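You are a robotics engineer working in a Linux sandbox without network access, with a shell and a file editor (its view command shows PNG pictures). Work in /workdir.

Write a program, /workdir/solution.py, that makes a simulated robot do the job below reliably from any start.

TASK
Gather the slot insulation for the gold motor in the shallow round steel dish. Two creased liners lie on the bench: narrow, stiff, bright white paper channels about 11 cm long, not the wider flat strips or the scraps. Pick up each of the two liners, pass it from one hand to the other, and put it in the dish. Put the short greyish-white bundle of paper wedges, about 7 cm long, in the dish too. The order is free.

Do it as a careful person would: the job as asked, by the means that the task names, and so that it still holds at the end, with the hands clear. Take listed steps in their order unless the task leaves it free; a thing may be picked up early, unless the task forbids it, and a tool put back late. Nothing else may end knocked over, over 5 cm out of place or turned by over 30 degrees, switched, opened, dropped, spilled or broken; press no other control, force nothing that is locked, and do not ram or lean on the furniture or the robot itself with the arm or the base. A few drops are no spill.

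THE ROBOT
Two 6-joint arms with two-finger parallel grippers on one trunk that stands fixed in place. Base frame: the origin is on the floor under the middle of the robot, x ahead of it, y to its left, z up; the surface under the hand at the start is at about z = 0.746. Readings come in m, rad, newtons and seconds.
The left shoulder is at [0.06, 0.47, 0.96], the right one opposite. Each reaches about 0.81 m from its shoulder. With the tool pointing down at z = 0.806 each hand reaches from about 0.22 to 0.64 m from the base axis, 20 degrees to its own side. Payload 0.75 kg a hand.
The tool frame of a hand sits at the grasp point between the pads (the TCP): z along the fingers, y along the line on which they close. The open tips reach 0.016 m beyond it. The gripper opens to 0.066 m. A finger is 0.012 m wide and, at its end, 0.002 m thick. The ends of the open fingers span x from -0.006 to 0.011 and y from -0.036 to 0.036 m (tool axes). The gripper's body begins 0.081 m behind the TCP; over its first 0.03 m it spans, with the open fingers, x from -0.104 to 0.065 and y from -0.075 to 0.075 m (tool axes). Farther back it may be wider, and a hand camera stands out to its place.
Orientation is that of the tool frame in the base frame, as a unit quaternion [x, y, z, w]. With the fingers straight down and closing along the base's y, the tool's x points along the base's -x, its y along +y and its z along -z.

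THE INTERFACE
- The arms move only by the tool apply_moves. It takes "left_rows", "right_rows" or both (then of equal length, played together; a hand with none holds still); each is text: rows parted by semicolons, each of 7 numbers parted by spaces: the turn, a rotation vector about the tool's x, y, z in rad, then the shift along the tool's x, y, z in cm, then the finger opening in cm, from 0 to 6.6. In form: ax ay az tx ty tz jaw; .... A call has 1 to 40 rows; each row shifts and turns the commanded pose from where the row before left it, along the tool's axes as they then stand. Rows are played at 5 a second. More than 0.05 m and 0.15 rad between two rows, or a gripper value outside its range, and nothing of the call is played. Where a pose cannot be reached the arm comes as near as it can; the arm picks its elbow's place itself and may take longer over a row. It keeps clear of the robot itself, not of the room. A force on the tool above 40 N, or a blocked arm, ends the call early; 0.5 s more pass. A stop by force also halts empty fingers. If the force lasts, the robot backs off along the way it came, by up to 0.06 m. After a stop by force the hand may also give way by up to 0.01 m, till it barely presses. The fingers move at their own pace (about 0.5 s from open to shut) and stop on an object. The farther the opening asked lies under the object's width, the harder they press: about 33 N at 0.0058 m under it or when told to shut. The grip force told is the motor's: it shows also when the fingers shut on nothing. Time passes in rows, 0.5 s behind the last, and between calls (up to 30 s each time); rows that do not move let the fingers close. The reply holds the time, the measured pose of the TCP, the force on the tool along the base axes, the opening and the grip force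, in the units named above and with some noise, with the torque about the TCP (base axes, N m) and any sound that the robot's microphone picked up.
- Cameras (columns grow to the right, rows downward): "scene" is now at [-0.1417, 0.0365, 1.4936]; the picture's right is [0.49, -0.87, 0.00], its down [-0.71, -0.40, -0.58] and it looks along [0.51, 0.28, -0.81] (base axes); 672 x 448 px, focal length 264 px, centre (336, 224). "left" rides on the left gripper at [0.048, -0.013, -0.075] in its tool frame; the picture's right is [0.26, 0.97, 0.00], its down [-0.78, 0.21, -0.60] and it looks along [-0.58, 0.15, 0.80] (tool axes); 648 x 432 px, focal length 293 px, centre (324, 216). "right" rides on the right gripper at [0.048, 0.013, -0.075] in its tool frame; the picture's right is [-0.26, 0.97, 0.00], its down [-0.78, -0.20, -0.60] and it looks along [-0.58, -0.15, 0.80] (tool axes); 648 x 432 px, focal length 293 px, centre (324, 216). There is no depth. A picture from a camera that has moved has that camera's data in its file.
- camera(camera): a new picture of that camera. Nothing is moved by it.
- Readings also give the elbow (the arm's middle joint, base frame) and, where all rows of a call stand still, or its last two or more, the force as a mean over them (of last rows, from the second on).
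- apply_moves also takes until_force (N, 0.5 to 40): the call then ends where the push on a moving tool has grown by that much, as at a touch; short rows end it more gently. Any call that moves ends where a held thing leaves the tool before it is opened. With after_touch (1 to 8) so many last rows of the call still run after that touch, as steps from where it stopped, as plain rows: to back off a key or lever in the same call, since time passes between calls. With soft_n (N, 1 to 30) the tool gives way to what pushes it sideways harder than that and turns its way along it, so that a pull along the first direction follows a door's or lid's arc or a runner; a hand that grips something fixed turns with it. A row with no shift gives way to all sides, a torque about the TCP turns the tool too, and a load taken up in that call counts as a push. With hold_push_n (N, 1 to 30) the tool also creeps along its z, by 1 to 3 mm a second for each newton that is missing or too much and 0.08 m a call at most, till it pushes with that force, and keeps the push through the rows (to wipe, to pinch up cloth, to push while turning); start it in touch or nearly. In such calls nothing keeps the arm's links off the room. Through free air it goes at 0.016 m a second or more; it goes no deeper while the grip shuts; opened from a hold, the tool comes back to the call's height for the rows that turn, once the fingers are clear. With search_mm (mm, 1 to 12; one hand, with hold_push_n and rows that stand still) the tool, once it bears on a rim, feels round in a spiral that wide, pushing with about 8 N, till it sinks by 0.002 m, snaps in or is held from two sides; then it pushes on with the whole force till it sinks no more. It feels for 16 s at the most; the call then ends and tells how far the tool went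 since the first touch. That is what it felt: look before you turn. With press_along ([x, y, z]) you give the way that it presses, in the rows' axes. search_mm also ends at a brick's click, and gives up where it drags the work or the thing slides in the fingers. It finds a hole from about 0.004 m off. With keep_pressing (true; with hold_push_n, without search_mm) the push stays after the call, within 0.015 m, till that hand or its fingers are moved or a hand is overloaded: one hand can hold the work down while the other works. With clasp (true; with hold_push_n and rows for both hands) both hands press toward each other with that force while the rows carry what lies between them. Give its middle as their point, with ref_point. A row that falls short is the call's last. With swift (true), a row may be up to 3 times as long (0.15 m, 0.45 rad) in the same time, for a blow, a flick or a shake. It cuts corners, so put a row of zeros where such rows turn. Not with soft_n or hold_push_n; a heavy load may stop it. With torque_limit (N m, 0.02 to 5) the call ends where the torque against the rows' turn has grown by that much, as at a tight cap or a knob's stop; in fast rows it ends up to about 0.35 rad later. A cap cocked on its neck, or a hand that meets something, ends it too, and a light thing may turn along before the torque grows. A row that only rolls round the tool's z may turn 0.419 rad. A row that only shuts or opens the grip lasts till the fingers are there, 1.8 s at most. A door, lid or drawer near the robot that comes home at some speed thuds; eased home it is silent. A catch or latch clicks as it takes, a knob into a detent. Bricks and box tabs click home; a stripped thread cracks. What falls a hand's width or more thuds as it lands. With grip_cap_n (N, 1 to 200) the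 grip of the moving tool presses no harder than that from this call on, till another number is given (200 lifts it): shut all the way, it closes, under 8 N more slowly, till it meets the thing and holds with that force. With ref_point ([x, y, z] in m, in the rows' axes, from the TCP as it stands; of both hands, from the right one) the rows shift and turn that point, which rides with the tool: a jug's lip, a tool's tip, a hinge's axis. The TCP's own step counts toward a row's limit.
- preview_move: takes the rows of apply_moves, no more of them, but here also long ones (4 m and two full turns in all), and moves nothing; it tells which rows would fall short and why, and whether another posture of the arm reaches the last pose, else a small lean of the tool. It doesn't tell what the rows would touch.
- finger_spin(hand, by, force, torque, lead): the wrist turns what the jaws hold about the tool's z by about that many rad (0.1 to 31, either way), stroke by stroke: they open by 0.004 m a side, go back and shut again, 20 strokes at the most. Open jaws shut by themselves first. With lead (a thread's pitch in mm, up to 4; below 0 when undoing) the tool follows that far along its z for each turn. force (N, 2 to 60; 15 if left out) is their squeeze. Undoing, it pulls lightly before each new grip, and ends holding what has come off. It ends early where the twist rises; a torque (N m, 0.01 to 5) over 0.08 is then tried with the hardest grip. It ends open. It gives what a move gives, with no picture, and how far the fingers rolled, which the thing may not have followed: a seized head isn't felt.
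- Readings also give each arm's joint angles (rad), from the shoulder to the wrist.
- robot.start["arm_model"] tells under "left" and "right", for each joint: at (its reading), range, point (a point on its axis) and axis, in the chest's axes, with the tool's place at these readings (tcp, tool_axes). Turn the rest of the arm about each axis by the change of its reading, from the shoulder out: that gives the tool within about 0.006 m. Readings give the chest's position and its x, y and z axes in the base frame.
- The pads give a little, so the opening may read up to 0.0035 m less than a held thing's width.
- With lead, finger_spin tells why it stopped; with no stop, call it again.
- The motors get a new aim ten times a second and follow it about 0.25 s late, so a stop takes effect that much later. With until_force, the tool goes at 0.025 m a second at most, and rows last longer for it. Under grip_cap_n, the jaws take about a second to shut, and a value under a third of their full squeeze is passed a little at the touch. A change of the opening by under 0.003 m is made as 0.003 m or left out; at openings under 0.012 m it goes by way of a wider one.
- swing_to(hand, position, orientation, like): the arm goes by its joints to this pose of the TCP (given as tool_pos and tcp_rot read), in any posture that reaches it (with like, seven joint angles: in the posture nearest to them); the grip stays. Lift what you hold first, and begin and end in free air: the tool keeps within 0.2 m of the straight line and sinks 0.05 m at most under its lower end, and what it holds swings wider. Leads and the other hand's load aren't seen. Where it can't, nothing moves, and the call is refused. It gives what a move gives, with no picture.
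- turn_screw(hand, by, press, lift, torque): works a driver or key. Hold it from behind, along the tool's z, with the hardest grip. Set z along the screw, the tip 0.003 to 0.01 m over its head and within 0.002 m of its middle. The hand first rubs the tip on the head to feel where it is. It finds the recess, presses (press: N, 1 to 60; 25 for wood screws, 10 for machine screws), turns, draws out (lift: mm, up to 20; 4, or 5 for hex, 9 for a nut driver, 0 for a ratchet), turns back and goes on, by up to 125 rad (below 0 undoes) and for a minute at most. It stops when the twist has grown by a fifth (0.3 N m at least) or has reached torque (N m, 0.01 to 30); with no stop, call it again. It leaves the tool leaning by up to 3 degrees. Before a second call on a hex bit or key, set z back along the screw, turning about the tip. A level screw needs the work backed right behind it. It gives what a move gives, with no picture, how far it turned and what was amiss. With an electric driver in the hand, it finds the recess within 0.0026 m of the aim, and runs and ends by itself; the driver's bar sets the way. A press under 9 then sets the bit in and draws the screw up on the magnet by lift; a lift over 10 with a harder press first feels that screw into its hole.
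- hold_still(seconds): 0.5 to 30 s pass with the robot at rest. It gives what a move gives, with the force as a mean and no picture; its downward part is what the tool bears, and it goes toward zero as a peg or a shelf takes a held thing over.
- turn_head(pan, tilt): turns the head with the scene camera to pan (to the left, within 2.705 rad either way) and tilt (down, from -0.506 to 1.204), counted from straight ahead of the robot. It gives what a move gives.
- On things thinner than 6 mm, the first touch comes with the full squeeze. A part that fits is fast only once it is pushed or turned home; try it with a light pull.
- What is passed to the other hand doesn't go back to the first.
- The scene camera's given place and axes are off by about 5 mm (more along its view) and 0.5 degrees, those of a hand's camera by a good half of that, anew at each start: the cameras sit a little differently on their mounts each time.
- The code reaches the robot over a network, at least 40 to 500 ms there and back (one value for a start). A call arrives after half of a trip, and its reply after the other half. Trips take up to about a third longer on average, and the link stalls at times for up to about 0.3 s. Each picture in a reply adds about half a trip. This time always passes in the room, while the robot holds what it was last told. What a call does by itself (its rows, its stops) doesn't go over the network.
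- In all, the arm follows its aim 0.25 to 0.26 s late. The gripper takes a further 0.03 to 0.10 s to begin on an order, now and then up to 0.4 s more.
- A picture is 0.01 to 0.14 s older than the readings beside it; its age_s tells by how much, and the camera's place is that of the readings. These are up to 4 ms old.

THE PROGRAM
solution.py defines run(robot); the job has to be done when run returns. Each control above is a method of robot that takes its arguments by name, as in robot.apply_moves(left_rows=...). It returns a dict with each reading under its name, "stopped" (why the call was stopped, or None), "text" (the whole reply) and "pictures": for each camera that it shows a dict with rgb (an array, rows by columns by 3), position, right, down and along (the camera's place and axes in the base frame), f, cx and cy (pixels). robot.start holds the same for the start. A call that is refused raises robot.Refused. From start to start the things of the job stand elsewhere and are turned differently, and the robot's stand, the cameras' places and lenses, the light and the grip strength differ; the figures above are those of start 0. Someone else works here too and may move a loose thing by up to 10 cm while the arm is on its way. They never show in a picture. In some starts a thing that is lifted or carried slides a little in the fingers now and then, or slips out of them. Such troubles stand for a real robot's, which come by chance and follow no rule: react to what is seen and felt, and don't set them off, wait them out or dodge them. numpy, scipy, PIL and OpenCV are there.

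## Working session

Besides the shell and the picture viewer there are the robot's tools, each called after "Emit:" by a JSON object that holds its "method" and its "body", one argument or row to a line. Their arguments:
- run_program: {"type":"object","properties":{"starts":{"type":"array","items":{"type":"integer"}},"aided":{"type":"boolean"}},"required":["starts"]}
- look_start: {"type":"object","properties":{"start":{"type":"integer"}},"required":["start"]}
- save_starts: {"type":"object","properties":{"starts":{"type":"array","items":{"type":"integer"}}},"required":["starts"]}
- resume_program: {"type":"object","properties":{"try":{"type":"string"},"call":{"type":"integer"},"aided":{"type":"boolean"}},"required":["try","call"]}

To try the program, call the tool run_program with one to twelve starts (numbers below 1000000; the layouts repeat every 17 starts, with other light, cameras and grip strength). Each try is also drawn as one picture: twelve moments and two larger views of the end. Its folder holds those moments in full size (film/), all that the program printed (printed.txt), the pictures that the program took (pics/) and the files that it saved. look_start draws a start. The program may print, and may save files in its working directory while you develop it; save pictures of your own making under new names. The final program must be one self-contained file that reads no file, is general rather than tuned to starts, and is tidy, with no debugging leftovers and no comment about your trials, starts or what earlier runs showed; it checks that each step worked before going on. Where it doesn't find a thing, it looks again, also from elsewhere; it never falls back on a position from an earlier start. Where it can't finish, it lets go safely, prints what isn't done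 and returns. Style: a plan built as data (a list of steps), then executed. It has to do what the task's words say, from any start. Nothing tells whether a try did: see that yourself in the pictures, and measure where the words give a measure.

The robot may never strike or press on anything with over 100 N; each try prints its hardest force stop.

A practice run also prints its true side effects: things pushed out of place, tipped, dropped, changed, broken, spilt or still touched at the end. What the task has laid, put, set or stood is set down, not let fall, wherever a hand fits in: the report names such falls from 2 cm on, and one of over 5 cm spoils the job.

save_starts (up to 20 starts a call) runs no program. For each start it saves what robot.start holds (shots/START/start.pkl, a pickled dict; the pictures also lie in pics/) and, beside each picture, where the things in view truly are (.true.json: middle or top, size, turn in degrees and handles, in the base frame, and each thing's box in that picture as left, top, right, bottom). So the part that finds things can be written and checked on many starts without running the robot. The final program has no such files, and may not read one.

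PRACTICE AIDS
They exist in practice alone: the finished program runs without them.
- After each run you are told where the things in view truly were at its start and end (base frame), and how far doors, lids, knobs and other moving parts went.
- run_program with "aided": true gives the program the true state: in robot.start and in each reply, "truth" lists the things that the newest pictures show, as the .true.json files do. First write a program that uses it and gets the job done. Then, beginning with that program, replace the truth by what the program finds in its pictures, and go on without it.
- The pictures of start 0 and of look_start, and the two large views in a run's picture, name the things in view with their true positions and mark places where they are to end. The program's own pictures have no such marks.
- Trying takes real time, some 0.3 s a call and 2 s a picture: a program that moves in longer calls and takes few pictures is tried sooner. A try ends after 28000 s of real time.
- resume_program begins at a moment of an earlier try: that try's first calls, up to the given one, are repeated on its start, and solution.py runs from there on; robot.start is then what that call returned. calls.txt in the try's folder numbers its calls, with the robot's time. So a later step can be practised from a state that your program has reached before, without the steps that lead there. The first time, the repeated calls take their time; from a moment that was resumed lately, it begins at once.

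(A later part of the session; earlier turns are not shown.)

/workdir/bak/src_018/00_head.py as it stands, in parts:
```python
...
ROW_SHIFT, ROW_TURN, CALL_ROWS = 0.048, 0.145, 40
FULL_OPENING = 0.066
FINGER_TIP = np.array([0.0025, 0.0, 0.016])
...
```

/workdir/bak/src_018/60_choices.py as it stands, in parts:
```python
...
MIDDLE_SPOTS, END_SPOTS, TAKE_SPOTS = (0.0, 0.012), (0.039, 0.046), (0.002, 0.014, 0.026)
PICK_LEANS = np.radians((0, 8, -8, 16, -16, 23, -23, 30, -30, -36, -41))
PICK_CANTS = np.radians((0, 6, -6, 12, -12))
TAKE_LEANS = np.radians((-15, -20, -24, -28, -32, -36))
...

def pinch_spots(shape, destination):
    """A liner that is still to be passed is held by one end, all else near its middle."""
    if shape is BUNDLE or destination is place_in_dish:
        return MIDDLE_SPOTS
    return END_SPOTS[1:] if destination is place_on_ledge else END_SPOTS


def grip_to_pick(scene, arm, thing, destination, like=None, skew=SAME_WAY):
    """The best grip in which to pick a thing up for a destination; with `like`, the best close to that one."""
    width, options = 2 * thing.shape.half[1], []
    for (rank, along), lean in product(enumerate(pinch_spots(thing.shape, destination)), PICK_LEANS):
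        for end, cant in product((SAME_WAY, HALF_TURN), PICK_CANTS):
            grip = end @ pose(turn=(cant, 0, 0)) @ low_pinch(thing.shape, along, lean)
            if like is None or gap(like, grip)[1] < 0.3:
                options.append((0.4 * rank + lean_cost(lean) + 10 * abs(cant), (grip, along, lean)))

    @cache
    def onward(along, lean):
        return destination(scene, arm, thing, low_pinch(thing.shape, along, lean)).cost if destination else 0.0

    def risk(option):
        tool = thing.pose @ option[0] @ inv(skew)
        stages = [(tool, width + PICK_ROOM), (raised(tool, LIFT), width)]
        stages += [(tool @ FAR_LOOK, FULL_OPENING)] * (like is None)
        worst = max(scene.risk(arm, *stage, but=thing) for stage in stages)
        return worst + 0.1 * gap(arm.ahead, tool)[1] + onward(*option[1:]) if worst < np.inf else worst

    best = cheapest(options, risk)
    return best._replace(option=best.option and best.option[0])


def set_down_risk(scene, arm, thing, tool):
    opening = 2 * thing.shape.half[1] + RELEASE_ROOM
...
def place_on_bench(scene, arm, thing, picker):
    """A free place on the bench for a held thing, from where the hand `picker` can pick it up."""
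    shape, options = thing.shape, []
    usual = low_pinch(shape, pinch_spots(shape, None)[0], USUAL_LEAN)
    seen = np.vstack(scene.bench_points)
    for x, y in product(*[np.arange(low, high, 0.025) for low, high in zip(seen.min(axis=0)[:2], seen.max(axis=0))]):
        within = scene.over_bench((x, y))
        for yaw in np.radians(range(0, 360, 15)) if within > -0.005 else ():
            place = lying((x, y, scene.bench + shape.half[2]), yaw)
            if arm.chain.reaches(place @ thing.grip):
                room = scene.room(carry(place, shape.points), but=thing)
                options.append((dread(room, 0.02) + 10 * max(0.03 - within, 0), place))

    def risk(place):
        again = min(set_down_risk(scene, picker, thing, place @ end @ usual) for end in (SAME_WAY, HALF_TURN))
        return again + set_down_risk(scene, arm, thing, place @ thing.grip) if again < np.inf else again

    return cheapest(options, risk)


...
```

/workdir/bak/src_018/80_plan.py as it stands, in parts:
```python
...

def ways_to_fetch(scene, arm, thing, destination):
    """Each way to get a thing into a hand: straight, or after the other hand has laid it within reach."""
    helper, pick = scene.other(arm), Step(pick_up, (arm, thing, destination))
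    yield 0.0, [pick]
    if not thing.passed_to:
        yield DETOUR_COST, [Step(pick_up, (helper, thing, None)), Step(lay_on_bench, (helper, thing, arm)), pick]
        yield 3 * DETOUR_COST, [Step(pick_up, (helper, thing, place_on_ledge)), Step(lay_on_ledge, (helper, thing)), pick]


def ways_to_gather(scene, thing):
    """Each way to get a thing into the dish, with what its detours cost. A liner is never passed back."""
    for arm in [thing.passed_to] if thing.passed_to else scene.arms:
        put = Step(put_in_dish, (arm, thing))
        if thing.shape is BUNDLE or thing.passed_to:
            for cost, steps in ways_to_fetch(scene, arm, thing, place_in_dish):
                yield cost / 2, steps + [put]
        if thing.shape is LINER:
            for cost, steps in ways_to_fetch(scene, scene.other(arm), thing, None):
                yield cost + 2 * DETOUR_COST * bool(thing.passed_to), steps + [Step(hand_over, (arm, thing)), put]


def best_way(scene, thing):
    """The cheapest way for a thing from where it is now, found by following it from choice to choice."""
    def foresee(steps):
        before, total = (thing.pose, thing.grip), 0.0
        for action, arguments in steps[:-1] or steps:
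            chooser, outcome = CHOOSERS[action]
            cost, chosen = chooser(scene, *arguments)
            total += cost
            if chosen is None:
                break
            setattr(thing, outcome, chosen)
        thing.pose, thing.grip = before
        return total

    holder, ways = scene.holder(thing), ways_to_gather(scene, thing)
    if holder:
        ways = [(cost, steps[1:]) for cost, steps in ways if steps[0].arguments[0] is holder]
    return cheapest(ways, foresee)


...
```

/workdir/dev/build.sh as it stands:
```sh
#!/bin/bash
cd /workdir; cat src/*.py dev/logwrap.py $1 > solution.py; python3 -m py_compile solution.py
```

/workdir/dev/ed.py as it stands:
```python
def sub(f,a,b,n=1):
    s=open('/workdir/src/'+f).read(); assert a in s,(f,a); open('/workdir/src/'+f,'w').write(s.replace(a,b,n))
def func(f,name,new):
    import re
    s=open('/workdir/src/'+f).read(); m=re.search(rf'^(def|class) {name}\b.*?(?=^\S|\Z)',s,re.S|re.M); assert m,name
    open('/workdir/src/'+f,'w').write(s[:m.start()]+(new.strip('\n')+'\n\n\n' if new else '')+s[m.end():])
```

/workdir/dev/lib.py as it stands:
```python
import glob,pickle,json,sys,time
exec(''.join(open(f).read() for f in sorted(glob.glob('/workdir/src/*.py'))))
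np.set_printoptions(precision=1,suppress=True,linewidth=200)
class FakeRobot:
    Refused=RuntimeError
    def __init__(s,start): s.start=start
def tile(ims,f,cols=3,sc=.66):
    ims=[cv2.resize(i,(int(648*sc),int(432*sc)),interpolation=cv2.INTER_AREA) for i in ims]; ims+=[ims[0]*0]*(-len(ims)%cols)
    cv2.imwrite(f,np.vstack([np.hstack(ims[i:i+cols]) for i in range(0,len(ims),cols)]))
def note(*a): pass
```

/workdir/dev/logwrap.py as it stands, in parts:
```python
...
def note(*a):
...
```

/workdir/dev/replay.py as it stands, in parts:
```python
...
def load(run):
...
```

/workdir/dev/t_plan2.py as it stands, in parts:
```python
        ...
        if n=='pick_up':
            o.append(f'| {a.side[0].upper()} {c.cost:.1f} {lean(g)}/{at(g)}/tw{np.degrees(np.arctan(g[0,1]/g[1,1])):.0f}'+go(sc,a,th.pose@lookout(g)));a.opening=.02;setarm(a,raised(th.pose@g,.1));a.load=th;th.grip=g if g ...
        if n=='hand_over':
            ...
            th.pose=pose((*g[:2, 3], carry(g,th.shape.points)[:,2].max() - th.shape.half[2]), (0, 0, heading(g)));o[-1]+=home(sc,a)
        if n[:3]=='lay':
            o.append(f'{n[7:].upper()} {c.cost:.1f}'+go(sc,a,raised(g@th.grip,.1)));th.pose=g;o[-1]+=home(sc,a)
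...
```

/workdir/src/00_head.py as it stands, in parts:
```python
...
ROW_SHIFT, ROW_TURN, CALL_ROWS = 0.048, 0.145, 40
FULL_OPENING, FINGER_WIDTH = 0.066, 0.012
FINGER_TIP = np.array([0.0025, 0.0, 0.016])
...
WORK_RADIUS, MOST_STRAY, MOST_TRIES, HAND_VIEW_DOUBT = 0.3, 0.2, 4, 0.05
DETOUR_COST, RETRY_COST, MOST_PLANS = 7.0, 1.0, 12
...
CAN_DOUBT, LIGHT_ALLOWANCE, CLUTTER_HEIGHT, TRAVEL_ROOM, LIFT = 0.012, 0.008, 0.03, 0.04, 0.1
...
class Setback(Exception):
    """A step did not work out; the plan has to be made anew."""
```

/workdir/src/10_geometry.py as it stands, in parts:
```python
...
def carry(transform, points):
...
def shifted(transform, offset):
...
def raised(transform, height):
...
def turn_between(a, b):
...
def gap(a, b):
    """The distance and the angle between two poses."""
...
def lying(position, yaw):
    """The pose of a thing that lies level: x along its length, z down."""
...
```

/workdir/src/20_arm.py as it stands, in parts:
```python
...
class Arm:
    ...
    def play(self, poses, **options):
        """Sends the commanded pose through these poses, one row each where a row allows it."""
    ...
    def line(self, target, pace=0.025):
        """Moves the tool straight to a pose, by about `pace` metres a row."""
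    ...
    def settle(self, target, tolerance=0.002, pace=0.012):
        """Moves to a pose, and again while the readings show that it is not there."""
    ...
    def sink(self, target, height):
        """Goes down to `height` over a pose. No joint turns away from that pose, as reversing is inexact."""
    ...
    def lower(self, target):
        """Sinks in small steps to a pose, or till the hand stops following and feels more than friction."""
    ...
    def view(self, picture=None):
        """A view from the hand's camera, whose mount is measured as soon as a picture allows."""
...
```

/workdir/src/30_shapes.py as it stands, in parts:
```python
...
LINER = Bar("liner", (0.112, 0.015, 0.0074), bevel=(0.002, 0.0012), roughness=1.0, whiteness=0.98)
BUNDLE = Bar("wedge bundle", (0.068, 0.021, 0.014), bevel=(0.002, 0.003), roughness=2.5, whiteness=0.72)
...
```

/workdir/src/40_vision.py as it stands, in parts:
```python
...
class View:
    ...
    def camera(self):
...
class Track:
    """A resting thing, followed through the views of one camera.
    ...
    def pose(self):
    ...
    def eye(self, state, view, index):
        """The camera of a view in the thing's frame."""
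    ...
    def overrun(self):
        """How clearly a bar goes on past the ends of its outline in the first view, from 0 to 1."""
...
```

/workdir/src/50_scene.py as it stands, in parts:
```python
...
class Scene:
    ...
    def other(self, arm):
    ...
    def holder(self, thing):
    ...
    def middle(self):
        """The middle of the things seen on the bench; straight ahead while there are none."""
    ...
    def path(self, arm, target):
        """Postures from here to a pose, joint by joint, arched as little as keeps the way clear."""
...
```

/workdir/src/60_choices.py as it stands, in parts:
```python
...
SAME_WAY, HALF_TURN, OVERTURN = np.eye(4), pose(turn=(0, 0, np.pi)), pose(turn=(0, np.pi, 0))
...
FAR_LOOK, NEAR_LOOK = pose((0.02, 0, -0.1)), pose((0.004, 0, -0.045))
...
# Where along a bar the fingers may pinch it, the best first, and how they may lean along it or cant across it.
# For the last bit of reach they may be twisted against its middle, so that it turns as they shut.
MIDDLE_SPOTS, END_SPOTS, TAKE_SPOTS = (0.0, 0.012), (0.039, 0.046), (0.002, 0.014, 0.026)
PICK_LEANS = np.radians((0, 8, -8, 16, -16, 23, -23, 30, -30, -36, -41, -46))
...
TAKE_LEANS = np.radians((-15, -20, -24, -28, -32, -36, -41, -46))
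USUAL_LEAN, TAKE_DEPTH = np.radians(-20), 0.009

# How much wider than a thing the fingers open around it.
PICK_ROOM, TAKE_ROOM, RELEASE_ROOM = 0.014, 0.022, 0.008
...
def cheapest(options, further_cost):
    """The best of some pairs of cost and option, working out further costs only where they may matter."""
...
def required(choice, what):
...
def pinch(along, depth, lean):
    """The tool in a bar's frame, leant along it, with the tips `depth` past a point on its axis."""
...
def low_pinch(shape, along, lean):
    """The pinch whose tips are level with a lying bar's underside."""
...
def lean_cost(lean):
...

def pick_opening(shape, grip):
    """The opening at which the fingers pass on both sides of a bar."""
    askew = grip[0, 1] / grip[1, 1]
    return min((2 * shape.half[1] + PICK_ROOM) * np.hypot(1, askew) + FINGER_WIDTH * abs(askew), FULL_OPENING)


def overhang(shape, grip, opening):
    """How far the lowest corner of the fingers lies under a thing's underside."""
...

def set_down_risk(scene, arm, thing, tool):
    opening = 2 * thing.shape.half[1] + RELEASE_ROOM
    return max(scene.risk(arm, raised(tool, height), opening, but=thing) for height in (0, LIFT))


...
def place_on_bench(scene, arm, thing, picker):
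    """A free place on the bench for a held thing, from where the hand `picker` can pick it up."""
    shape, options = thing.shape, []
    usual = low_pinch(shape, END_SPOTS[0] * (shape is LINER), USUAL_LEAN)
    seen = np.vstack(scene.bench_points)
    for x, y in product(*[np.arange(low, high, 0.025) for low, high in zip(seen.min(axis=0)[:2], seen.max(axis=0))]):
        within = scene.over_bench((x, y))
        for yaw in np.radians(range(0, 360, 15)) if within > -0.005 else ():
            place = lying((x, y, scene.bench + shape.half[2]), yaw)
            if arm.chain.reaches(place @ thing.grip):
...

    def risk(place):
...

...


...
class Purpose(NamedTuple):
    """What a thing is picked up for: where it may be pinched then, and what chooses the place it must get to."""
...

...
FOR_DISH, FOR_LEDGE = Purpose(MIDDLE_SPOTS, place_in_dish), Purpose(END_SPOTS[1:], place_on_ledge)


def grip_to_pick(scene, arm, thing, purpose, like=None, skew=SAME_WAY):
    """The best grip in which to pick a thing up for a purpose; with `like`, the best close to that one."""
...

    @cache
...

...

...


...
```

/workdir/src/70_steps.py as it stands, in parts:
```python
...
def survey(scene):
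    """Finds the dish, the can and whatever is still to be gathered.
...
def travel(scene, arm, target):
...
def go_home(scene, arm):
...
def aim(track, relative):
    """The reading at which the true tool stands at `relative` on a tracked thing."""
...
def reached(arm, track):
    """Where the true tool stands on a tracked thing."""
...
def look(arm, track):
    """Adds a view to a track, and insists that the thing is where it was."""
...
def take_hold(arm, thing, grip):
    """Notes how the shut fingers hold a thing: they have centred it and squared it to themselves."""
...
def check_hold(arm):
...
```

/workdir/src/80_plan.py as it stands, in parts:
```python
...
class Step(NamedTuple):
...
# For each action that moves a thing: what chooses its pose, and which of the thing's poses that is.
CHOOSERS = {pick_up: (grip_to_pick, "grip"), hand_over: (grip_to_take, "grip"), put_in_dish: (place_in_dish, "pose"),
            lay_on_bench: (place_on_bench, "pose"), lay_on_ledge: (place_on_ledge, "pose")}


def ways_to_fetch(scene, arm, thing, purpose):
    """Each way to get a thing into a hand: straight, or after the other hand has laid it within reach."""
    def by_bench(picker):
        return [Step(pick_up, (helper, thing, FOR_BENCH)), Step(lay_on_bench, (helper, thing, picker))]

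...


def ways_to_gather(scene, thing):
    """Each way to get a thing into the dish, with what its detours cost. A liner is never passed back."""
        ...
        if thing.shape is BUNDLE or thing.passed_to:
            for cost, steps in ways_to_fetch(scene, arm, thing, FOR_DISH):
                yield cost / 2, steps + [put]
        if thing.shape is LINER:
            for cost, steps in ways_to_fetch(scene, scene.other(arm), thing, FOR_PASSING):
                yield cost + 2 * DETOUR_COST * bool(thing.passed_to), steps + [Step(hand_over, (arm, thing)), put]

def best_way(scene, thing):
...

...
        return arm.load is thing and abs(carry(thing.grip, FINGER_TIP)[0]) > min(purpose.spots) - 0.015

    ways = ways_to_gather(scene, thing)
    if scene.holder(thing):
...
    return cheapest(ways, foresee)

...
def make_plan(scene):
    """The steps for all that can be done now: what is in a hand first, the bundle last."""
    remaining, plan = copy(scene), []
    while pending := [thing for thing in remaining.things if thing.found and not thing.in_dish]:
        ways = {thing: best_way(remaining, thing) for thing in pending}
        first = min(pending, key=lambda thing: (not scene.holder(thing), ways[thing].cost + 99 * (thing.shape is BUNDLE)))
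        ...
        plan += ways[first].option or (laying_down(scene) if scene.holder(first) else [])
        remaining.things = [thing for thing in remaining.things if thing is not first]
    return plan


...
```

View /workdir/pics/v.png

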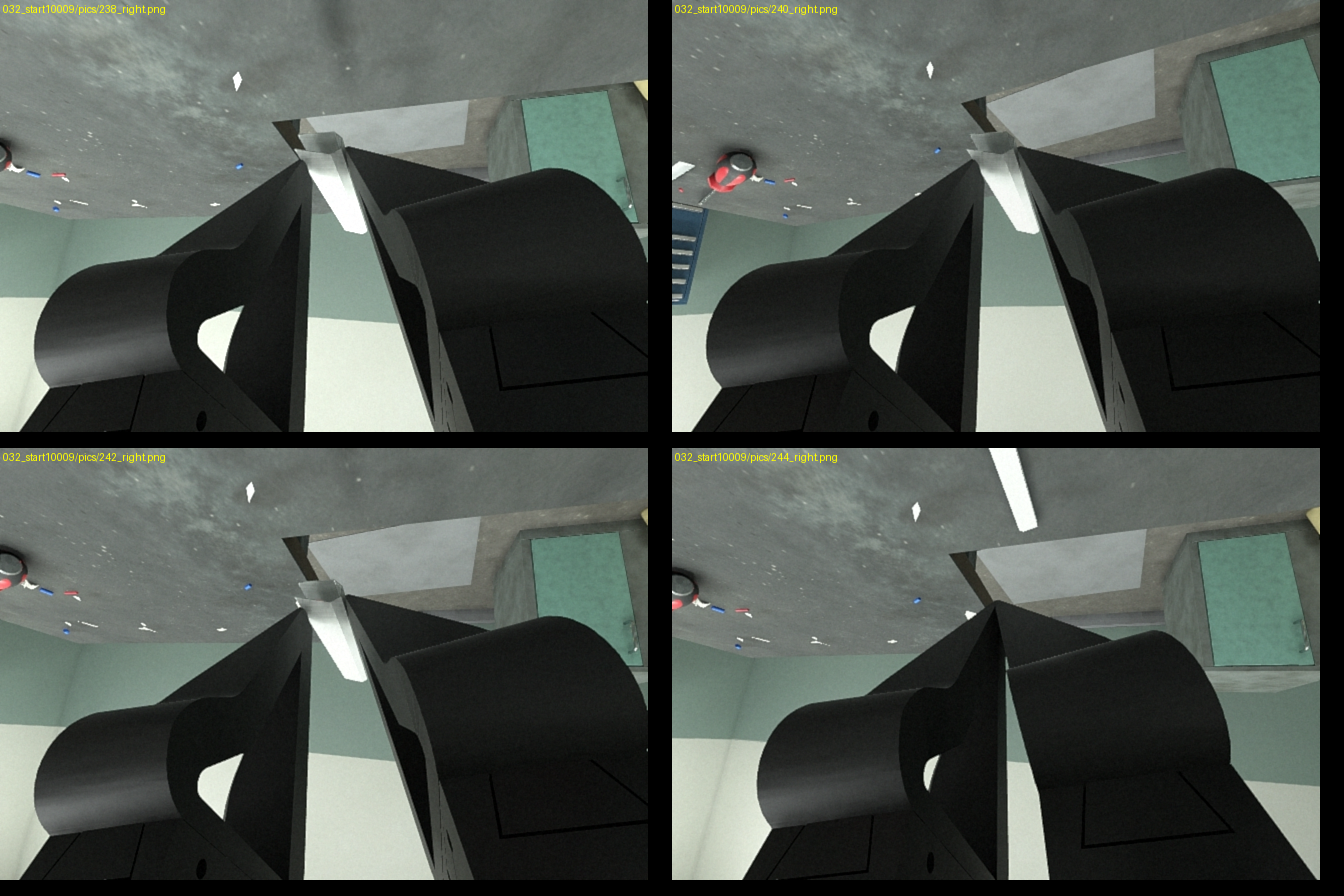

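```bash
cd /workdir; cp -r src bak/src_twist; python3 - <<'E'
import sys; sys.path.insert(0,'dev')
from ed import *
f='60_choices.py'
sub('00_head.py','FULL_OPENING, FINGER_WIDTH = 0.066, 0.012','FULL_OPENING = 0.066')
sub(f,'''# For the last bit of reach they may be twisted against its middle, so that it turns as they shut.
''','')
sub(f,'PICK_CANTS, PICK_TWISTS = np.radians((0, 6, -6, 12, -12)), np.radians((30, -30, 45, -45, 60, -60))','PICK_CANTS = np.radians((0, 6, -6, 12, -12))')
sub(f,'30, -30, -36, -41, -46))','30, -30, -36, -41))')
sub(f,'USUAL_LEAN, TAKE_DEPTH = np.radians(-20), 0.009\n','USUAL_LEAN, TAKE_DEPTH = np.radians(-20), 0.009\nRAKE_LEAN, RAKE_PULL = np.radians(-44), 0.06\n')
func(f,'pick_opening','''def cant_cost(cant, lean):
    """The upper finger of a canted hand gets hold of less, and of only a corner if the hand leans too."""
    return abs(cant) * (10 + 60 * (abs(cant) + abs(lean)))''')
func(f,'lookout','''def rake(arm, thing):
    """The pose on a liner in which the shut fingers lean out from the shoulder and stand in its channel."""
    x, y, _ = carry(inv(thing.pose), arm.chain.shoulder)
    return pose(turn=(0, 0, np.arctan2(y, x))) @ low_pinch(LINER, 0, RAKE_LEAN)''')
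sub(f,'FOR_PASSING, FOR_BENCH = Purpose(END_SPOTS), Purpose(END_SPOTS + MIDDLE_SPOTS)\nFOR_DISH, FOR_LEDGE = Purpose(MIDDLE_SPOTS, place_in_dish), Purpose(END_SPOTS[1:], place_on_ledge)\n\n\n','')
func(f,'Purpose','''def place_nearer(scene, arm, thing):
    """Where a hand can draw a liner to that lies too far out for it to pinch."""
    toward = (arm.chain.shoulder - thing.pose[:3, 3]) * (1, 1, 0)
    options = [(0.0, shifted(thing.pose, RAKE_PULL * toward / norm(toward)))] * (thing.shape is LINER)
    return cheapest(options, lambda place: max(set_down_risk(scene, arm, thing, end @ rake(arm, thing))
                                               for end in (thing.pose, place)))''')
func(f,'grip_to_pick','')
sub(f,'def set_down_risk(','''def pinch_spots(shape, destination):
    """A liner that is still to be passed is held by one end, all else near its middle."""
    if shape is BUNDLE or destination is place_in_dish:
        return MIDDLE_SPOTS
    return END_SPOTS[1:] if destination is place_on_ledge else END_SPOTS


def grip_to_pick(scene, arm, thing, destination, like=None, skew=SAME_WAY):
    """The best grip in which to pick a thing up for a destination; with `like`, the best close to that one."""
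    width, options = 2 * thing.shape.half[1], []
    for (rank, along), lean in product(enumerate(pinch_spots(thing.shape, destination)), PICK_LEANS):
        for end, cant in product((SAME_WAY, HALF_TURN), PICK_CANTS):
            grip = end @ pose(turn=(cant, 0, 0)) @ low_pinch(thing.shape, along, lean)
            if like is None or gap(like, grip)[1] < 0.3:
                options.append((0.4 * rank + lean_cost(lean) + cant_cost(cant, lean), (grip, along, lean)))

    @cache
    def onward(along, lean):
        return destination(scene, arm, thing, low_pinch(thing.shape, along, lean)).cost if destination else 0.0

    def risk(option):
        tool = thing.pose @ option[0] @ inv(skew)
        stages = [(tool, width + PICK_ROOM), (raised(tool, LIFT), width)]
        stages += [(tool @ FAR_LOOK, FULL_OPENING)] * (like is None)
        worst = max(scene.risk(arm, *stage, but=thing) for stage in stages)
        return worst + 0.1 * gap(arm.ahead, tool)[1] + onward(*option[1:]) if worst < np.inf else worst

    best = cheapest(options, risk)
    return best._replace(option=best.option and best.option[0])


def set_down_risk(''')
sub(f,'usual = low_pinch(shape, END_SPOTS[0] * (shape is LINER), USUAL_LEAN)','usual = low_pinch(shape, pinch_spots(shape, None)[0], USUAL_LEAN)')
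f='70_steps.py'
func(f,'pick_up','''def hover(scene, arm, thing, grip, opening):
    """Brings a hand over a thing that lies free, and begins to follow the thing by that hand's camera."""
    scene.tried.append(thing.pose)
    travel(scene, arm, thing.pose @ grip @ FAR_LOOK)
    track = Track(thing.shape, thing.pose, (0.02, 0.02, 0.012), (0.03, 0.025, 0.1))
    look(arm, track)
    if thing.shape is BUNDLE and track.overrun() > 0.3:
        scene.tried += [thing.pose] * MOST_TRIES
        thing.pose, thing.found = None, False
        raise Setback(f"this is too long to be the {BUNDLE.name}")
    arm.opening = opening
    arm.settle(aim(track, grip @ NEAR_LOOK), tolerance=0.006)
    look(arm, track)
    thing.pose = track.pose
    return track


def go_down(arm, track, grip):
    """Lowers the fingers to a pose on a tracked thing, and anew if they are seen to have come down off it."""
    height = track.shape.half[2]
    down = pose((0, 0, -overhang(track.shape, grip, arm.opening))) @ grip
    for _ in range(3):
        arm.settle(raised(aim(track, down), 0.03), tolerance=0.006)
        arm.sink(aim(track, down), 2 * height + 0.006)
        look(arm, track)
        arm.lower(aim(track, down))
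        look(arm, track)
        note("touch", (reached(arm, track) - down)[:3, 3] * 1e3, "grip", np.degrees(turn_between(np.eye(4), grip)))  #DEV
        if (np.abs(reached(arm, track) - down)[:3, 3] < (0.005, 0.4 * PICK_ROOM, height)).all():
            return


def draw_nearer(scene, arm, thing):
    """Puts the finger tips into a liner's channel, slides it toward the shoulder and sees where it got to."""
    pull = (required(place_nearer(scene, arm, thing), "draw the liner nearer") - thing.pose)[:3, 3]
    track = hover(scene, arm, thing, rake(arm, thing), opening=0.0)
    go_down(arm, track, rake(arm, thing))
    arm.line(shifted(arm.tool, pull), pace=0.004)
    arm.view()  #DEV
    arm.line(raised(arm.tool, LIFT))
    go_home(scene, arm)
    survey(scene)


def pick_up(scene, arm, thing, destination):
    """Homes in on a thing, goes down around it, grips and lifts."""
    shape, what = thing.shape, f"pick up the {thing.shape.name}"
    grip = required(grip_to_pick(scene, arm, thing, destination), what)
    track = hover(scene, arm, thing, grip, opening=2 * shape.half[1] + PICK_ROOM)
    go_down(arm, track, required(grip_to_pick(scene, arm, thing, destination, grip, track.skew), what))
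    if shape is LINER and not thing.on_ledge:
        scene.bench = track.pose[2, 3] - shape.half[2]
    arm.grip(0.0)
    for _ in range(5):
        if arm.width > 2 * shape.half[1] + 0.002:
            arm.play([raised(arm.command, 0.002)] * 4)
    take_hold(arm, thing, reached(arm, track))
    arm.line(raised(arm.tool, LIFT), pace=0.015)
    check_hold(arm)''')
f='80_plan.py'
func(f,'ways_to_fetch','''def ways_to_fetch(scene, arm, thing, destination):
    """Each way to get a thing into a hand: straight, or after it has been laid or drawn within reach."""
    helper, straight = scene.other(arm), [Step(pick_up, (arm, thing, destination))]
    by_bench = [Step(pick_up, (helper, thing, None)), Step(lay_on_bench, (helper, thing, arm))]
    by_ledge = [Step(pick_up, (helper, thing, place_on_ledge)), Step(lay_on_ledge, (helper, thing))]
    yield 0.0, straight
    yield 2 * DETOUR_COST, [Step(draw_nearer, (arm, thing))] + straight
    if not thing.passed_to:
        yield DETOUR_COST, by_bench + straight
        yield 3 * DETOUR_COST, by_ledge + straight
        yield 3.5 * DETOUR_COST, [Step(draw_nearer, (helper, thing))] + by_ledge + straight''')
sub(f,'arm, thing, FOR_DISH):','arm, thing, place_in_dish):')
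sub(f,'scene.other(arm), thing, FOR_PASSING):','scene.other(arm), thing, None):')
sub(f,'''    def picked_up(arm, _, purpose):
        return arm.load is thing and abs(carry(thing.grip, FINGER_TIP)[0]) > min(purpose.spots) - 0.015

    ways = ways_to_gather(scene, thing)
    if scene.holder(thing):
        ways = [(cost, steps[1:]) for cost, steps in ways if picked_up(*steps[0].arguments)]
''','''    holder, ways = scene.holder(thing), ways_to_gather(scene, thing)
    if holder:
        ways = [(cost, steps[1:]) for cost, steps in ways if steps[0].arguments[0] is holder]
''')
sub(f,'''CHOOSERS = {pick_up: (grip_to_pick, "grip"), hand_over: (grip_to_take, "grip"), put_in_dish: (place_in_dish, "pose"),
            lay_on_bench: (place_on_bench, "pose"), lay_on_ledge: (place_on_ledge, "pose")}''','''CHOOSERS = {
    draw_nearer: (place_nearer, "pose"),
    pick_up: (grip_to_pick, "grip"),
    hand_over: (grip_to_take, "grip"),
    put_in_dish: (place_in_dish, "pose"),
    lay_on_bench: (place_on_bench, "pose"),
    lay_on_ledge: (place_on_ledge, "pose"),
}''')
E
sed -i 's/th.pose@lookout(g)/th.pose@g@FAR_LOOK/; s#/tw{np.degrees(np.arctan(g\[0,1\]/g\[1,1\])):.0f}#/c{abs(np.degrees(np.arcsin(g[2,1]))):.0f}#' dev/t_plan2.py
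python3 - <<'E'
s=open('/workdir/dev/t_plan2.py').read()
s=s.replace("        if n[:3]=='lay':","        if n=='draw_nearer': o.append(f'| DRAW {c.cost:.1f}');th.pose=g\n        if n[:3]=='lay':")
open('/workdir/dev/t_plan2.py','w').write(s)
E
dev/build.sh; for o in 0 .025; do OUT=$o python3 dev/t_plan2.py 10009; done
```

```text
10009 9s | R 1.4 0/46/c0 LEDGE 0.8 | L 1.6 0/46/c0 meet 4.1 -36/3 put 2.1 z-4 | DRAW 2.1 | R 10.7 -8/46/c12 LEDGE 0.8 | L 1.6 0/46/c0 meet 4.1 -36/3 put 2.3 z-4 | R 3.4 -36/3/c0 put 1.6 z-14 
10009 4s | R 1.7 0/46/c0 LEDGE 0.8 | L 1.6 0/46/c0 meet 4.0 -41/4 put 3.3 z-4 | R 4.6 -36/9/c0 put 2.4 z-14 UNFINISHED
```

```bash
cd /workdir; python3 - <<'E'
import sys; sys.path.insert(0,'dev')
from ed import *
f='60_choices.py'
func(f,'rake','''def rake(arm, thing):
    """How shut fingers lean out from the shoulder to stand in a liner's nearer end, and their pull from there."""
    x, y, _ = carry(inv(thing.pose), arm.chain.shoulder)
    spot = pose((np.copysign(END_SPOTS[0], x), 0, 0), (0, 0, np.arctan2(y, x)))
    return spot @ low_pinch(LINER, 0, RAKE_LEAN), RAKE_PULL * (thing.pose @ spot)[:3, 0] * (1, 1, 0)''')
func(f,'place_nearer','''def place_nearer(scene, arm, thing):
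    """Where a liner that lies too far out to be pinched gets to, as it trails after a raking hand."""
    touch, pull = rake(arm, thing)
    tips = carry(touch, FINGER_TIP) * (1, 0, 0)
    lead, trail = carry(thing.pose, tips) + pull, carry(thing.pose, -tips)
    x, y, _ = lead - trail
    tools = thing.pose @ touch, shifted(thing.pose @ touch, pull)
    options = [(0.0, lying((lead + trail) / 2, np.arctan2(y, x)))] * (thing.shape is LINER)
    return cheapest(options, lambda _: max(set_down_risk(scene, arm, thing, tool) for tool in tools))''')
func('70_steps.py','draw_nearer','''def draw_nearer(scene, arm, thing):
    """Puts the finger tips into a liner's channel and slides that end toward the shoulder."""
    required(place_nearer(scene, arm, thing), "draw the liner nearer")
    touch, pull = rake(arm, thing)
    go_down(arm, hover(scene, arm, thing, touch, opening=0.0), touch)
    arm.line(shifted(arm.tool, pull), pace=0.004)
    arm.view()  #DEV
    arm.line(raised(arm.tool, LIFT))
    go_home(scene, arm)''')
f='80_plan.py'
sub(f,'''        ways = [(cost, steps[1:]) for cost, steps in ways if steps[0].arguments[0] is holder]
''','''        ways = [(cost, rest) for cost, (first, *rest) in ways if first.action is pick_up and holder in first.arguments]
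''')
sub(f,'''    """The steps for all that can be done now: what is in a hand first, the bundle last."""''','''    """The steps for all that can be done now: what is in a hand first, the bundle last.

    A liner that is drawn nearer has to be found anew, so the plan ends with that step.
    """''')
sub(f,'''        remaining.things = [thing for thing in remaining.things if thing is not first]
    return plan
''','''        remaining.things = [thing for thing in remaining.things if thing is not first]
    return next((plan[:index + 1] for index, step in enumerate(plan) if step.action is draw_nearer), plan)
''')
E
dev/build.sh; for o in 0 .025; do OUT=$o python3 dev/t_plan2.py 10009; done
```

```text
10009 10s | R 1.4 0/46/c0 LEDGE 0.8 | L 1.6 0/46/c0 meet 4.1 -36/3 put 2.1 z-4 | DRAW 1.9 UNFINISHED
10009 7s | R 1.7 0/46/c0 LEDGE 0.8 | L 1.6 0/46/c0 meet 4.0 -41/4 put 3.3 z-4 | DRAW 3.2 UNFINISHED
```

Emit:
{"method": "run_program", "body": {
  "starts": [10009,3004]
}}

```text
start 10009: the program ran to its end; ended at 779 s after 458 calls; force stops 0; side effects: none; picture: runs/033_start10009/film.png
truly, at the start (base frame, m): creased slot liner middle [0.756, -0.537, 0.764], turned 164.0 degrees; steel parts dish middle [0.694, -0.705, 0.781], turned 124.0 degrees; creased slot liner middle [0.574, -0.617, 0.764], turned 141.0 degrees; short wedge bundle middle [0.549, -0.805, 0.767], turned 51.0 degrees
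truly, at the end (base frame, m): creased slot liner middle [0.761, -0.537, 0.764], turned 163.0 degrees; steel parts dish middle [0.694, -0.705, 0.781], turned 124.0 degrees; creased slot liner middle [0.703, -0.687, 0.777], turned 63.0 degrees; short wedge bundle middle [0.689, -0.703, 0.783], turned 67.0 degrees
Not done: a liner is not in the dish; a liner was not passed over.

start 3004: the program ran to its end; ended at 251 s after 136 calls; force stops 0; side effects: none; picture: runs/033_start3004/film.png
truly, at the start (base frame, m): creased slot liner middle [0.3, 0.048, 0.751], turned 12.0 degrees; steel parts dish middle [0.51, -0.028, 0.769], turned 91.0 degrees; creased slot liner middle [0.279, -0.102, 0.751], turned 163.0 degrees; short wedge bundle middle [0.486, -0.178, 0.755], turned 91.0 degrees; open varnish can middle [0.633, -0.283, 0.833], turned 111.0 degrees; white wire offcut middle [0.61, -0.404, 0.749], turned 91.0 degrees; paper offcut middle [0.666, -0.063, 0.748], its own corners [[0.652, -0.057, 0.748], [0.654, -0.072, 0.748], [0.679, -0.069, 0.748], [0.677, -0.053, 0.748]], 100% lying open
truly, at the end (base frame, m): creased slot liner middle [0.518, -0.035, 0.765], turned 132.0 degrees; steel parts dish middle [0.51, -0.028, 0.769], turned 91.0 degrees; creased slot liner middle [0.504, -0.019, 0.765], turned -50.0 degrees; short wedge bundle middle [0.506, -0.032, 0.776], turned 129.0 degrees; flat liner blank middle [0.508, -0.543, 0.748], its own corners [[0.526, -0.487, 0.748], [0.492, -0.486, 0.748], [0.49, -0.598, 0.748], [0.524, -0.599, 0.748]], 100% lying open; flat liner blank middle [0.51, -0.678, 0.748], its own corners [[0.523, -0.621, 0.748], [0.489, -0.623, 0.748], [0.496, -0.735, 0.748], [0.53, -0.732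, 0.748]], 100% lying open; white wire offcut middle [0.61, -0.404, 0.749], turned 91.0 degrees; wooden tamping stick middle [0.62, -0.538, 0.755], turned 75.0 degrees; open varnish can middle [0.633, -0.283, 0.833], turned 111.0 degrees
Both liners and the wedge bundle are in the dish.
```

```bash
cd /workdir; python3 dev/health.py 033 | cut -c1-400; grep -A14 -m1 draw_nearer runs/033_start10009/notes.txt | cut -c1-170; grep -c draw_nearer runs/033_start10009/notes.txt; python3 - <<'E'
import pickle,sys
sys.path.insert(0,'dev')
from lib import *
L=pickle.load(open('runs/033_start10009/log.pkl','rb'))
n=int([l for l in open('runs/033_start10009/notes.txt') if 'draw_nearer' in l][0].split()[0])
ims=[(i,r['pictures']['right']['rgb'][...,::-1]) for i,(nm,k,r) in enumerate(L) if i>n and nm=='camera' and k['camera']=='right'][:9]
print([i for i,_ in ims]);tile([np.ascontiguousarray(i) for _,i in ims],'pics/v.png',3,.66)
E
```

```text
 98 187s draw_nearer right 0
 99 travel right arch 0.0 off [-0.8  0.8 -2.3] [-10.2 -37.6  73.9  18.   10.8 -21. ]
100 #20 liner ok 0.95 d [-19.8   2.6   2.9] r [ 0.6  0.1 -1. ] skew [ 1.  -1.7 -0.2] sz [ 0.1 -0.4] play [-0. -0.  0.]
102 #21 liner ok 0.93 d [-21.    4.2   4.5] r [ 0.4  0.1 -0.6] skew [ 0.2 -2.  -0.2] sz [ 0.1 -0.4] play [ 0.1 -0.1  0.2]
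105 #22 liner ok 0.9 d [-20.5   2.7   3.9] r [ 0.8 -0.1  0.3] skew [ 1.  -1.7  0.5] sz [ 0.2 -0.7] play [-0.2  0.5 -0.2]
111 lower [ 2.9 -1.6  7.2] lag 12.0 Fz 8.6 4.7
112 #23 liner ok 0.89 d [-20.4   2.5   3.7] r [ 1.1 -0.1  0.6] skew [ 1.1 -1.6  0.7] sz [ 0.3 -0.7] play [-0.1  0.2 -0.4]
112 touch [-0.6  3.1 -7.3] grip [-38.3 -32.  -94.7]
115 #24 liner ok 0.91 d [-20.3   2.4   3.5] r [ 1.1 -0.1  0.6] skew [ 1.2 -1.5  0.7] sz [ 0.3 -0.7] play [-0.2  0.1 -0.1]
119 lower [ 1.2 -0.6  8.1] lag 0.0 Fz 8.8 5.1
120 #25 liner ok 0.8 d [-20.5   2.5   3.5] r [ 0.8 -0.   0.7] skew [ 1.1 -1.4  0.8] sz [ 0.3 -1.1] play [-0.3 -0.1  0.4]
120 touch [-0.2  1.5 -8.2] grip [-38.3 -32.  -94.7]
123 #26 liner ok 0.9 d [-20.4   2.4   3.5] r [ 0.9 -0.1  0.7] skew [ 1.2 -1.4  0.8] sz [ 0.3 -1.2] play [-0.   0.1 -0.2]
126 lower [ 1.9 -0.   7.1] lag 3.0 Fz 9.1 5.5
127 #27 liner ok 0.87 d [-20.2   2.6   3.8] r [ 1.  -0.1  1.1] skew [ 1.1 -1.6  0.9] sz [ 0.4 -0.9] play [ 1.2 -0.  -0.9]
5
[100, 102, 105, 112, 115, 120, 123, 127, 129]Traceback (most recent call last):
  File "/workdir/dev/health.py", line 8, in <module>
    if m[2]: o.append({'pick_up':'p','hand_over':'h','put_in_dish':'d','lay_on_bench':'B','lay_on_ledge':'E'}[m[1]]+m[2][0].upper()+m[3])
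                      ~~~~~~~~~~~~~~~~~~~~~~~~~~~~~~~~~~~~~~~~~~~~~~~~~~~~~~~~~~~~~~~~~~~~~~~~~~~~~~~~~~~~~~~^^^^^^
KeyError: 'draw_nearer'
```

View /workdir/pics/v.png

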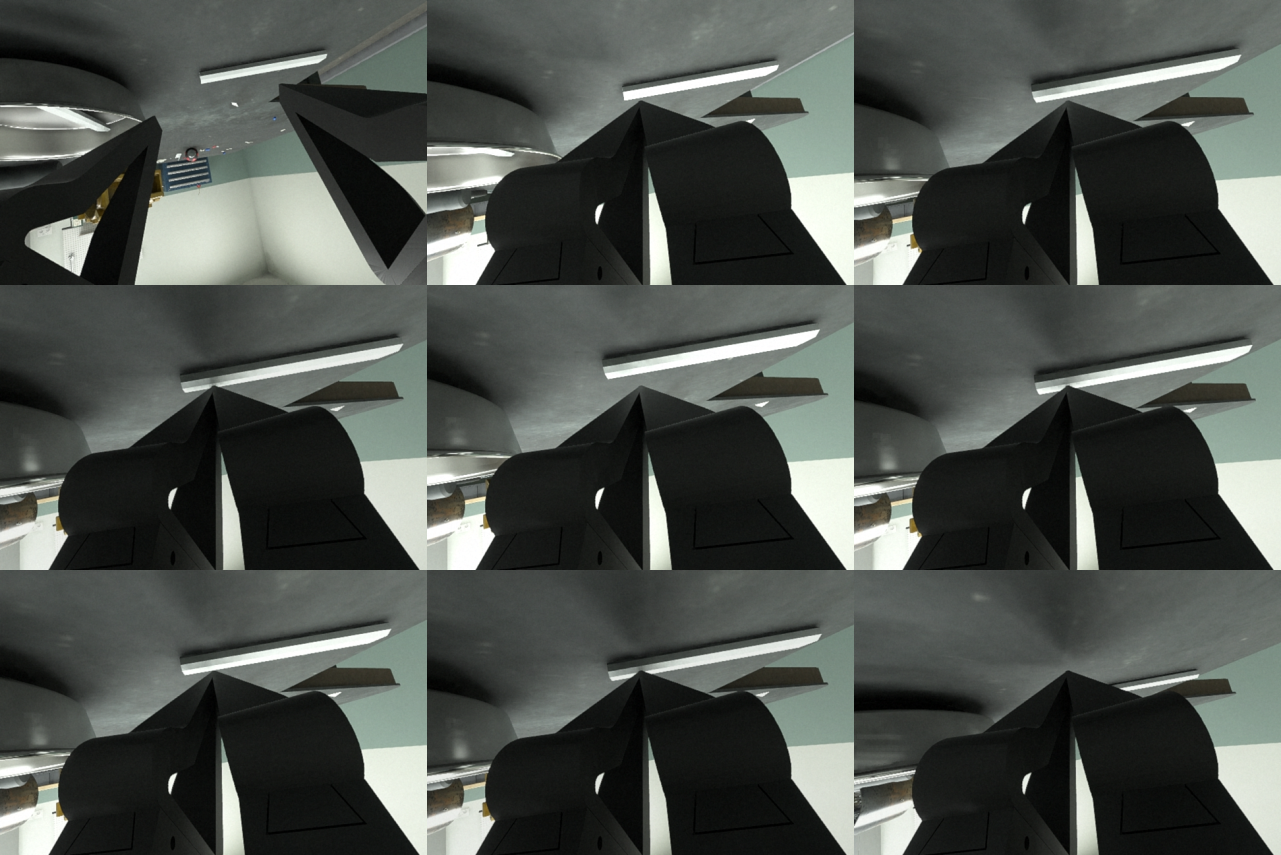

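```bash
cd /workdir; python3 - <<'E'
import sys; sys.path.insert(0,'dev')
from ed import *
f='60_choices.py'
sub(f,'''to stand in a liner's nearer end, and their pull from there."""''','''to stand behind a liner's nearer end, and their pull."""''')
sub(f,'spot = pose((np.copysign(END_SPOTS[0], x), 0, 0), (0, 0, np.arctan2(y, x)))','spot = pose(np.copysign(RAKE_SPOT, (x, -y, 0)), (0, 0, np.arctan2(y, x)))')
sub(f,'RAKE_LEAN, RAKE_PULL = np.radians(-44), 0.06','RAKE_SPOT, RAKE_LEAN, RAKE_PULL = (0.033, 0.016, 0.0), np.radians(-44), 0.06')
sub('70_steps.py','''Puts the finger tips into a liner's channel and slides that end toward the shoulder.''','''Puts the finger tips down behind one end of a liner and slides that end toward the shoulder.''')
E
sed -i "s/'pick_up':'p'/'draw_nearer':'N','pick_up':'p'/" dev/health.py
dev/build.sh; for o in 0 .015; do OUT=$o python3 dev/t_plan2.py 10009; done
```

```text
10009 9s | R 1.4 0/46/c0 LEDGE 0.8 | L 1.6 0/46/c0 meet 4.1 -36/3 put 2.1 z-4 | DRAW 2.7 UNFINISHED
10009 8s | R 1.5 0/46/c0 LEDGE 0.8 | L 1.6 0/46/c0 meet 4.1 -36/3 put 2.9 z-4 | DRAW 4.0 UNFINISHED
```

Emit:
{"method": "run_program", "body": {
  "starts": [10009,3005]
}}

```text
start 10009: the program ran to its end; ended at 583 s after 342 calls; force stops 0; side effects: none; picture: runs/034_start10009/film.png
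truly, at the start (base frame, m): creased slot liner middle [0.756, -0.537, 0.764], turned 164.0 degrees; steel parts dish middle [0.694, -0.705, 0.781], turned 124.0 degrees; creased slot liner middle [0.574, -0.617, 0.764], turned 141.0 degrees; short wedge bundle middle [0.549, -0.805, 0.767], turned 51.0 degrees
truly, at the end (base frame, m): creased slot liner middle [0.704, -0.663, 0.791], turned 70.0 degrees; steel parts dish middle [0.703, -0.661, 0.781], turned 125.0 degrees; creased slot liner middle [0.712, -0.644, 0.777], turned 61.0 degrees
Both liners and the wedge bundle are in the dish.

start 3005: the program ran to its end; ended at 275 s after 140 calls; force stops 0; side effects: none; picture: runs/034_start3005/film.png
truly, at the start (base frame, m): creased slot liner middle [0.407, 0.206, 0.745], turned -151.0 degrees; steel parts dish middle [0.482, 0.043, 0.762], turned 169.0 degrees; creased slot liner middle [0.335, 0.02, 0.745], turned -174.0 degrees; short wedge bundle middle [0.45, -0.131, 0.748], turned 96.0 degrees; open varnish can middle [0.605, -0.223, 0.827], turned 116.0 degrees
truly, at the end (base frame, m): creased slot liner middle [0.473, 0.049, 0.764], turned -58.0 degrees; steel parts dish middle [0.483, 0.043, 0.762], turned 169.0 degrees; creased slot liner middle [0.497, 0.054, 0.758], turned 40.0 degrees; short wedge bundle middle [0.479, 0.034, 0.771], turned 139.0 degrees; flat liner blank middle [0.502, -0.492, 0.742], its own corners [[0.516, -0.435, 0.742], [0.482, -0.437, 0.742], [0.489, -0.549, 0.742], [0.523, -0.547, 0.742]], 100% lying open; flat liner blank middle [0.515, -0.627, 0.742], its own corners [[0.524, -0.569, 0.742], [0.49, -0.574, 0.742], [0.507, -0.684, 0.742], [0.541, -0.679, 0.742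]], 100% lying open; wooden tamping stick middle [0.614, -0.478, 0.748], turned 80.0 degrees; white wire offcut middle [0.592, -0.345, 0.743], turned 96.0 degrees
Both liners and the wedge bundle are in the dish.
```

```bash
cd /workdir; python3 dev/health.py 034 | cut -c1-900; awk '$1>=95' runs/034_start10009/notes.txt | grep -E "dish|s (pick|draw|lay|hand)|touch|placed|plan" | cut -c1-150
```

```text
034_start10009 s1 s2 pR1 ER1 pL1 hR1 dR1 pR2 dR2 NR0 NR0 NR0 pR0 ER0 pL0 hR0 dR0 | #16 put_ dish 0.82 d51 sk2 sz2; #17 put_ liner 0.74 d2 sk0 sz4; #18 put_ dish 0.97 d58 sk2 sz2; #19 put_ dish 0.94 d58 sk2 sz2; #24 put_ dish 0.98 d57 sk2 sz1; #25 put_ dish 0.97 d59 sk2 sz1; #26 put_ dish 0.93 d59 sk2 sz2; 150 touch [  3.6   3.2 -20.5]; 156 touch [  4.4   2.7 -19.1]; 162 touch [12.4 -0.6 -9.5]; 182 touch [  1.8   3.7 -20.3]; 189 touch [  4.9   2.2 -17.8]; 205 lag22.65 F12.1; #42 draw liner 0.71 d20 sk2 sz-0; 206 touch [12.6 -1.  -2.2]; 245 lag27.26 F13.6
034_start3005 pR1 hL1 dL1 pL0 hR0 dR0 pR2 dR2 | #6 hand liner 0.69 d29 sk4 sz-8; #7 hand liner 0.8 d38 sk7 sz-10
 97 placed [  7.   -9.1 -11.1] wanted [  3.8 -10.3  -3.7] [-14.2 -25.6  57.8 -15.1  15.4  16.2]
102 190s pick_up right 2
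116 touch [-3.4 -0.5 -3.7] grip [  0. -36.   0.]
118 213s put_in_dish right 2
120 #24 dish ok 0.98 d [-15.   54.6   6.8] r [-0.3 -0.2 -0. ] skew [ 1.7 -1.7  1.5] sz [0.4 0.7] play [-0.  -0.1  0.1]
122 #25 dish ok 0.97 d [-13.7  57.2   6.4] r [-0.2 -0.  -0. ] skew [ 0.8 -1.9  0.6] sz [0.8 1.4] play [ 0.1 -0.2 -0.1]
124 #26 dish ok 0.93 d [-13.4  57.4   6.4] r [-0.3 -0.1 -0. ] skew [ 0.7 -1.9  0.7] sz [0.9 2. ] play [ 0.1 -0.  -0. ]
131 placed [  0.7  -0.1 -15.1] wanted [  0.    0.  -14.4] [-15.5 -26.4  52.8  -4.6  28.5   6.6]
140 survey 0 dish [ 699.8 -639.   774.6] can [ 587.8 -959.   759.6] [ 759.4 -519.9]
140 plan 0 40.37
140 244s draw_nearer right 0
150 touch [  3.6   3.2 -20.5] grip [-38.8 -31.6 -96. ]
156 touch [  4.4   2.7 -19.1] grip [-38.8 -31.6 -96. ]
162 touch [12.4 -0.6 -9.5] grip [-38.8 -31.6 -96. ]
171 survey 0 dish [ 708.5 -648.2  770.5] can [ 588.5 -960.2  759.6] [ 759.1 -520.4]
171 plan 0 39.85
171 295s draw_nearer right 0
182 touch [  1.8   3.7 -20.3] grip [-38.8 -31.6 -96. ]
189 touch [  4.9   2.2 -17.8] grip [-38.8 -31.6 -96. ]
206 touch [12.6 -1.  -2.2] grip [-38.8 -31.6 -96. ]
215 survey 0 dish [ 705.9 -650.3  772. ] can [ 585.9 -954.3  759.6] [ 716.4 -509.3]
215 plan 0 33.96
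215 363s draw_nearer right 0
246 touch [-0.4  1.7 -1.2] grip [ -47.1  -25.2 -116.5]
255 survey 0 dish [ 709.4 -652.6  770.6] can [ 589.4 -956.6  759.6] [ 660.4 -510.8]
255 plan 0 28.96
255 420s pick_up right 0
268 touch [-0.3 -0.5 -1.2] grip [ 12.6  -0.  179.6]
270 447s lay_on_ledge right 0
284 placed [-16.   -0.7  -3.7] wanted [-16.    0.   -3.7] [  69.   -41.2   63.     9.7   73.3 -115.6]
290 483s pick_up left 0
303 touch [-0.2  0.7 -1. ] grip [0. 0. 0.]
305 510s hand_over right 0
319 548s put_in_dish right 0
321 #62 dish ok 1.0 d [-8.9 -8.1  0.6] r [ 0.1 -0.2  0. ] skew [-0.6 -1.6 -0.1] sz [-0.1  1.1] play [-0.  0.  0.]
324 #64 dish ok 0.97 d [-7.  -9.6 -0.2] r [-0.1  0.1  0. ] skew [-0.4 -1.8  0.1] sz [0.5 1.5] play [ 0.2  0.  -0.2]
326 #65 dish ok 0.92 d [ -6.3 -10.4  -0.7] r [-0.1  0.1  0. ] skew [-0.3 -1.9  0.1] sz [0.9 2.1] play [ 0.2  0.1 -0.2]
335 placed [  1.6  -0.1 -26. ] wanted [  0.    0.  -25.1] [-16.1 -24.1  48.2  -3.8  29.9   6.2]
```

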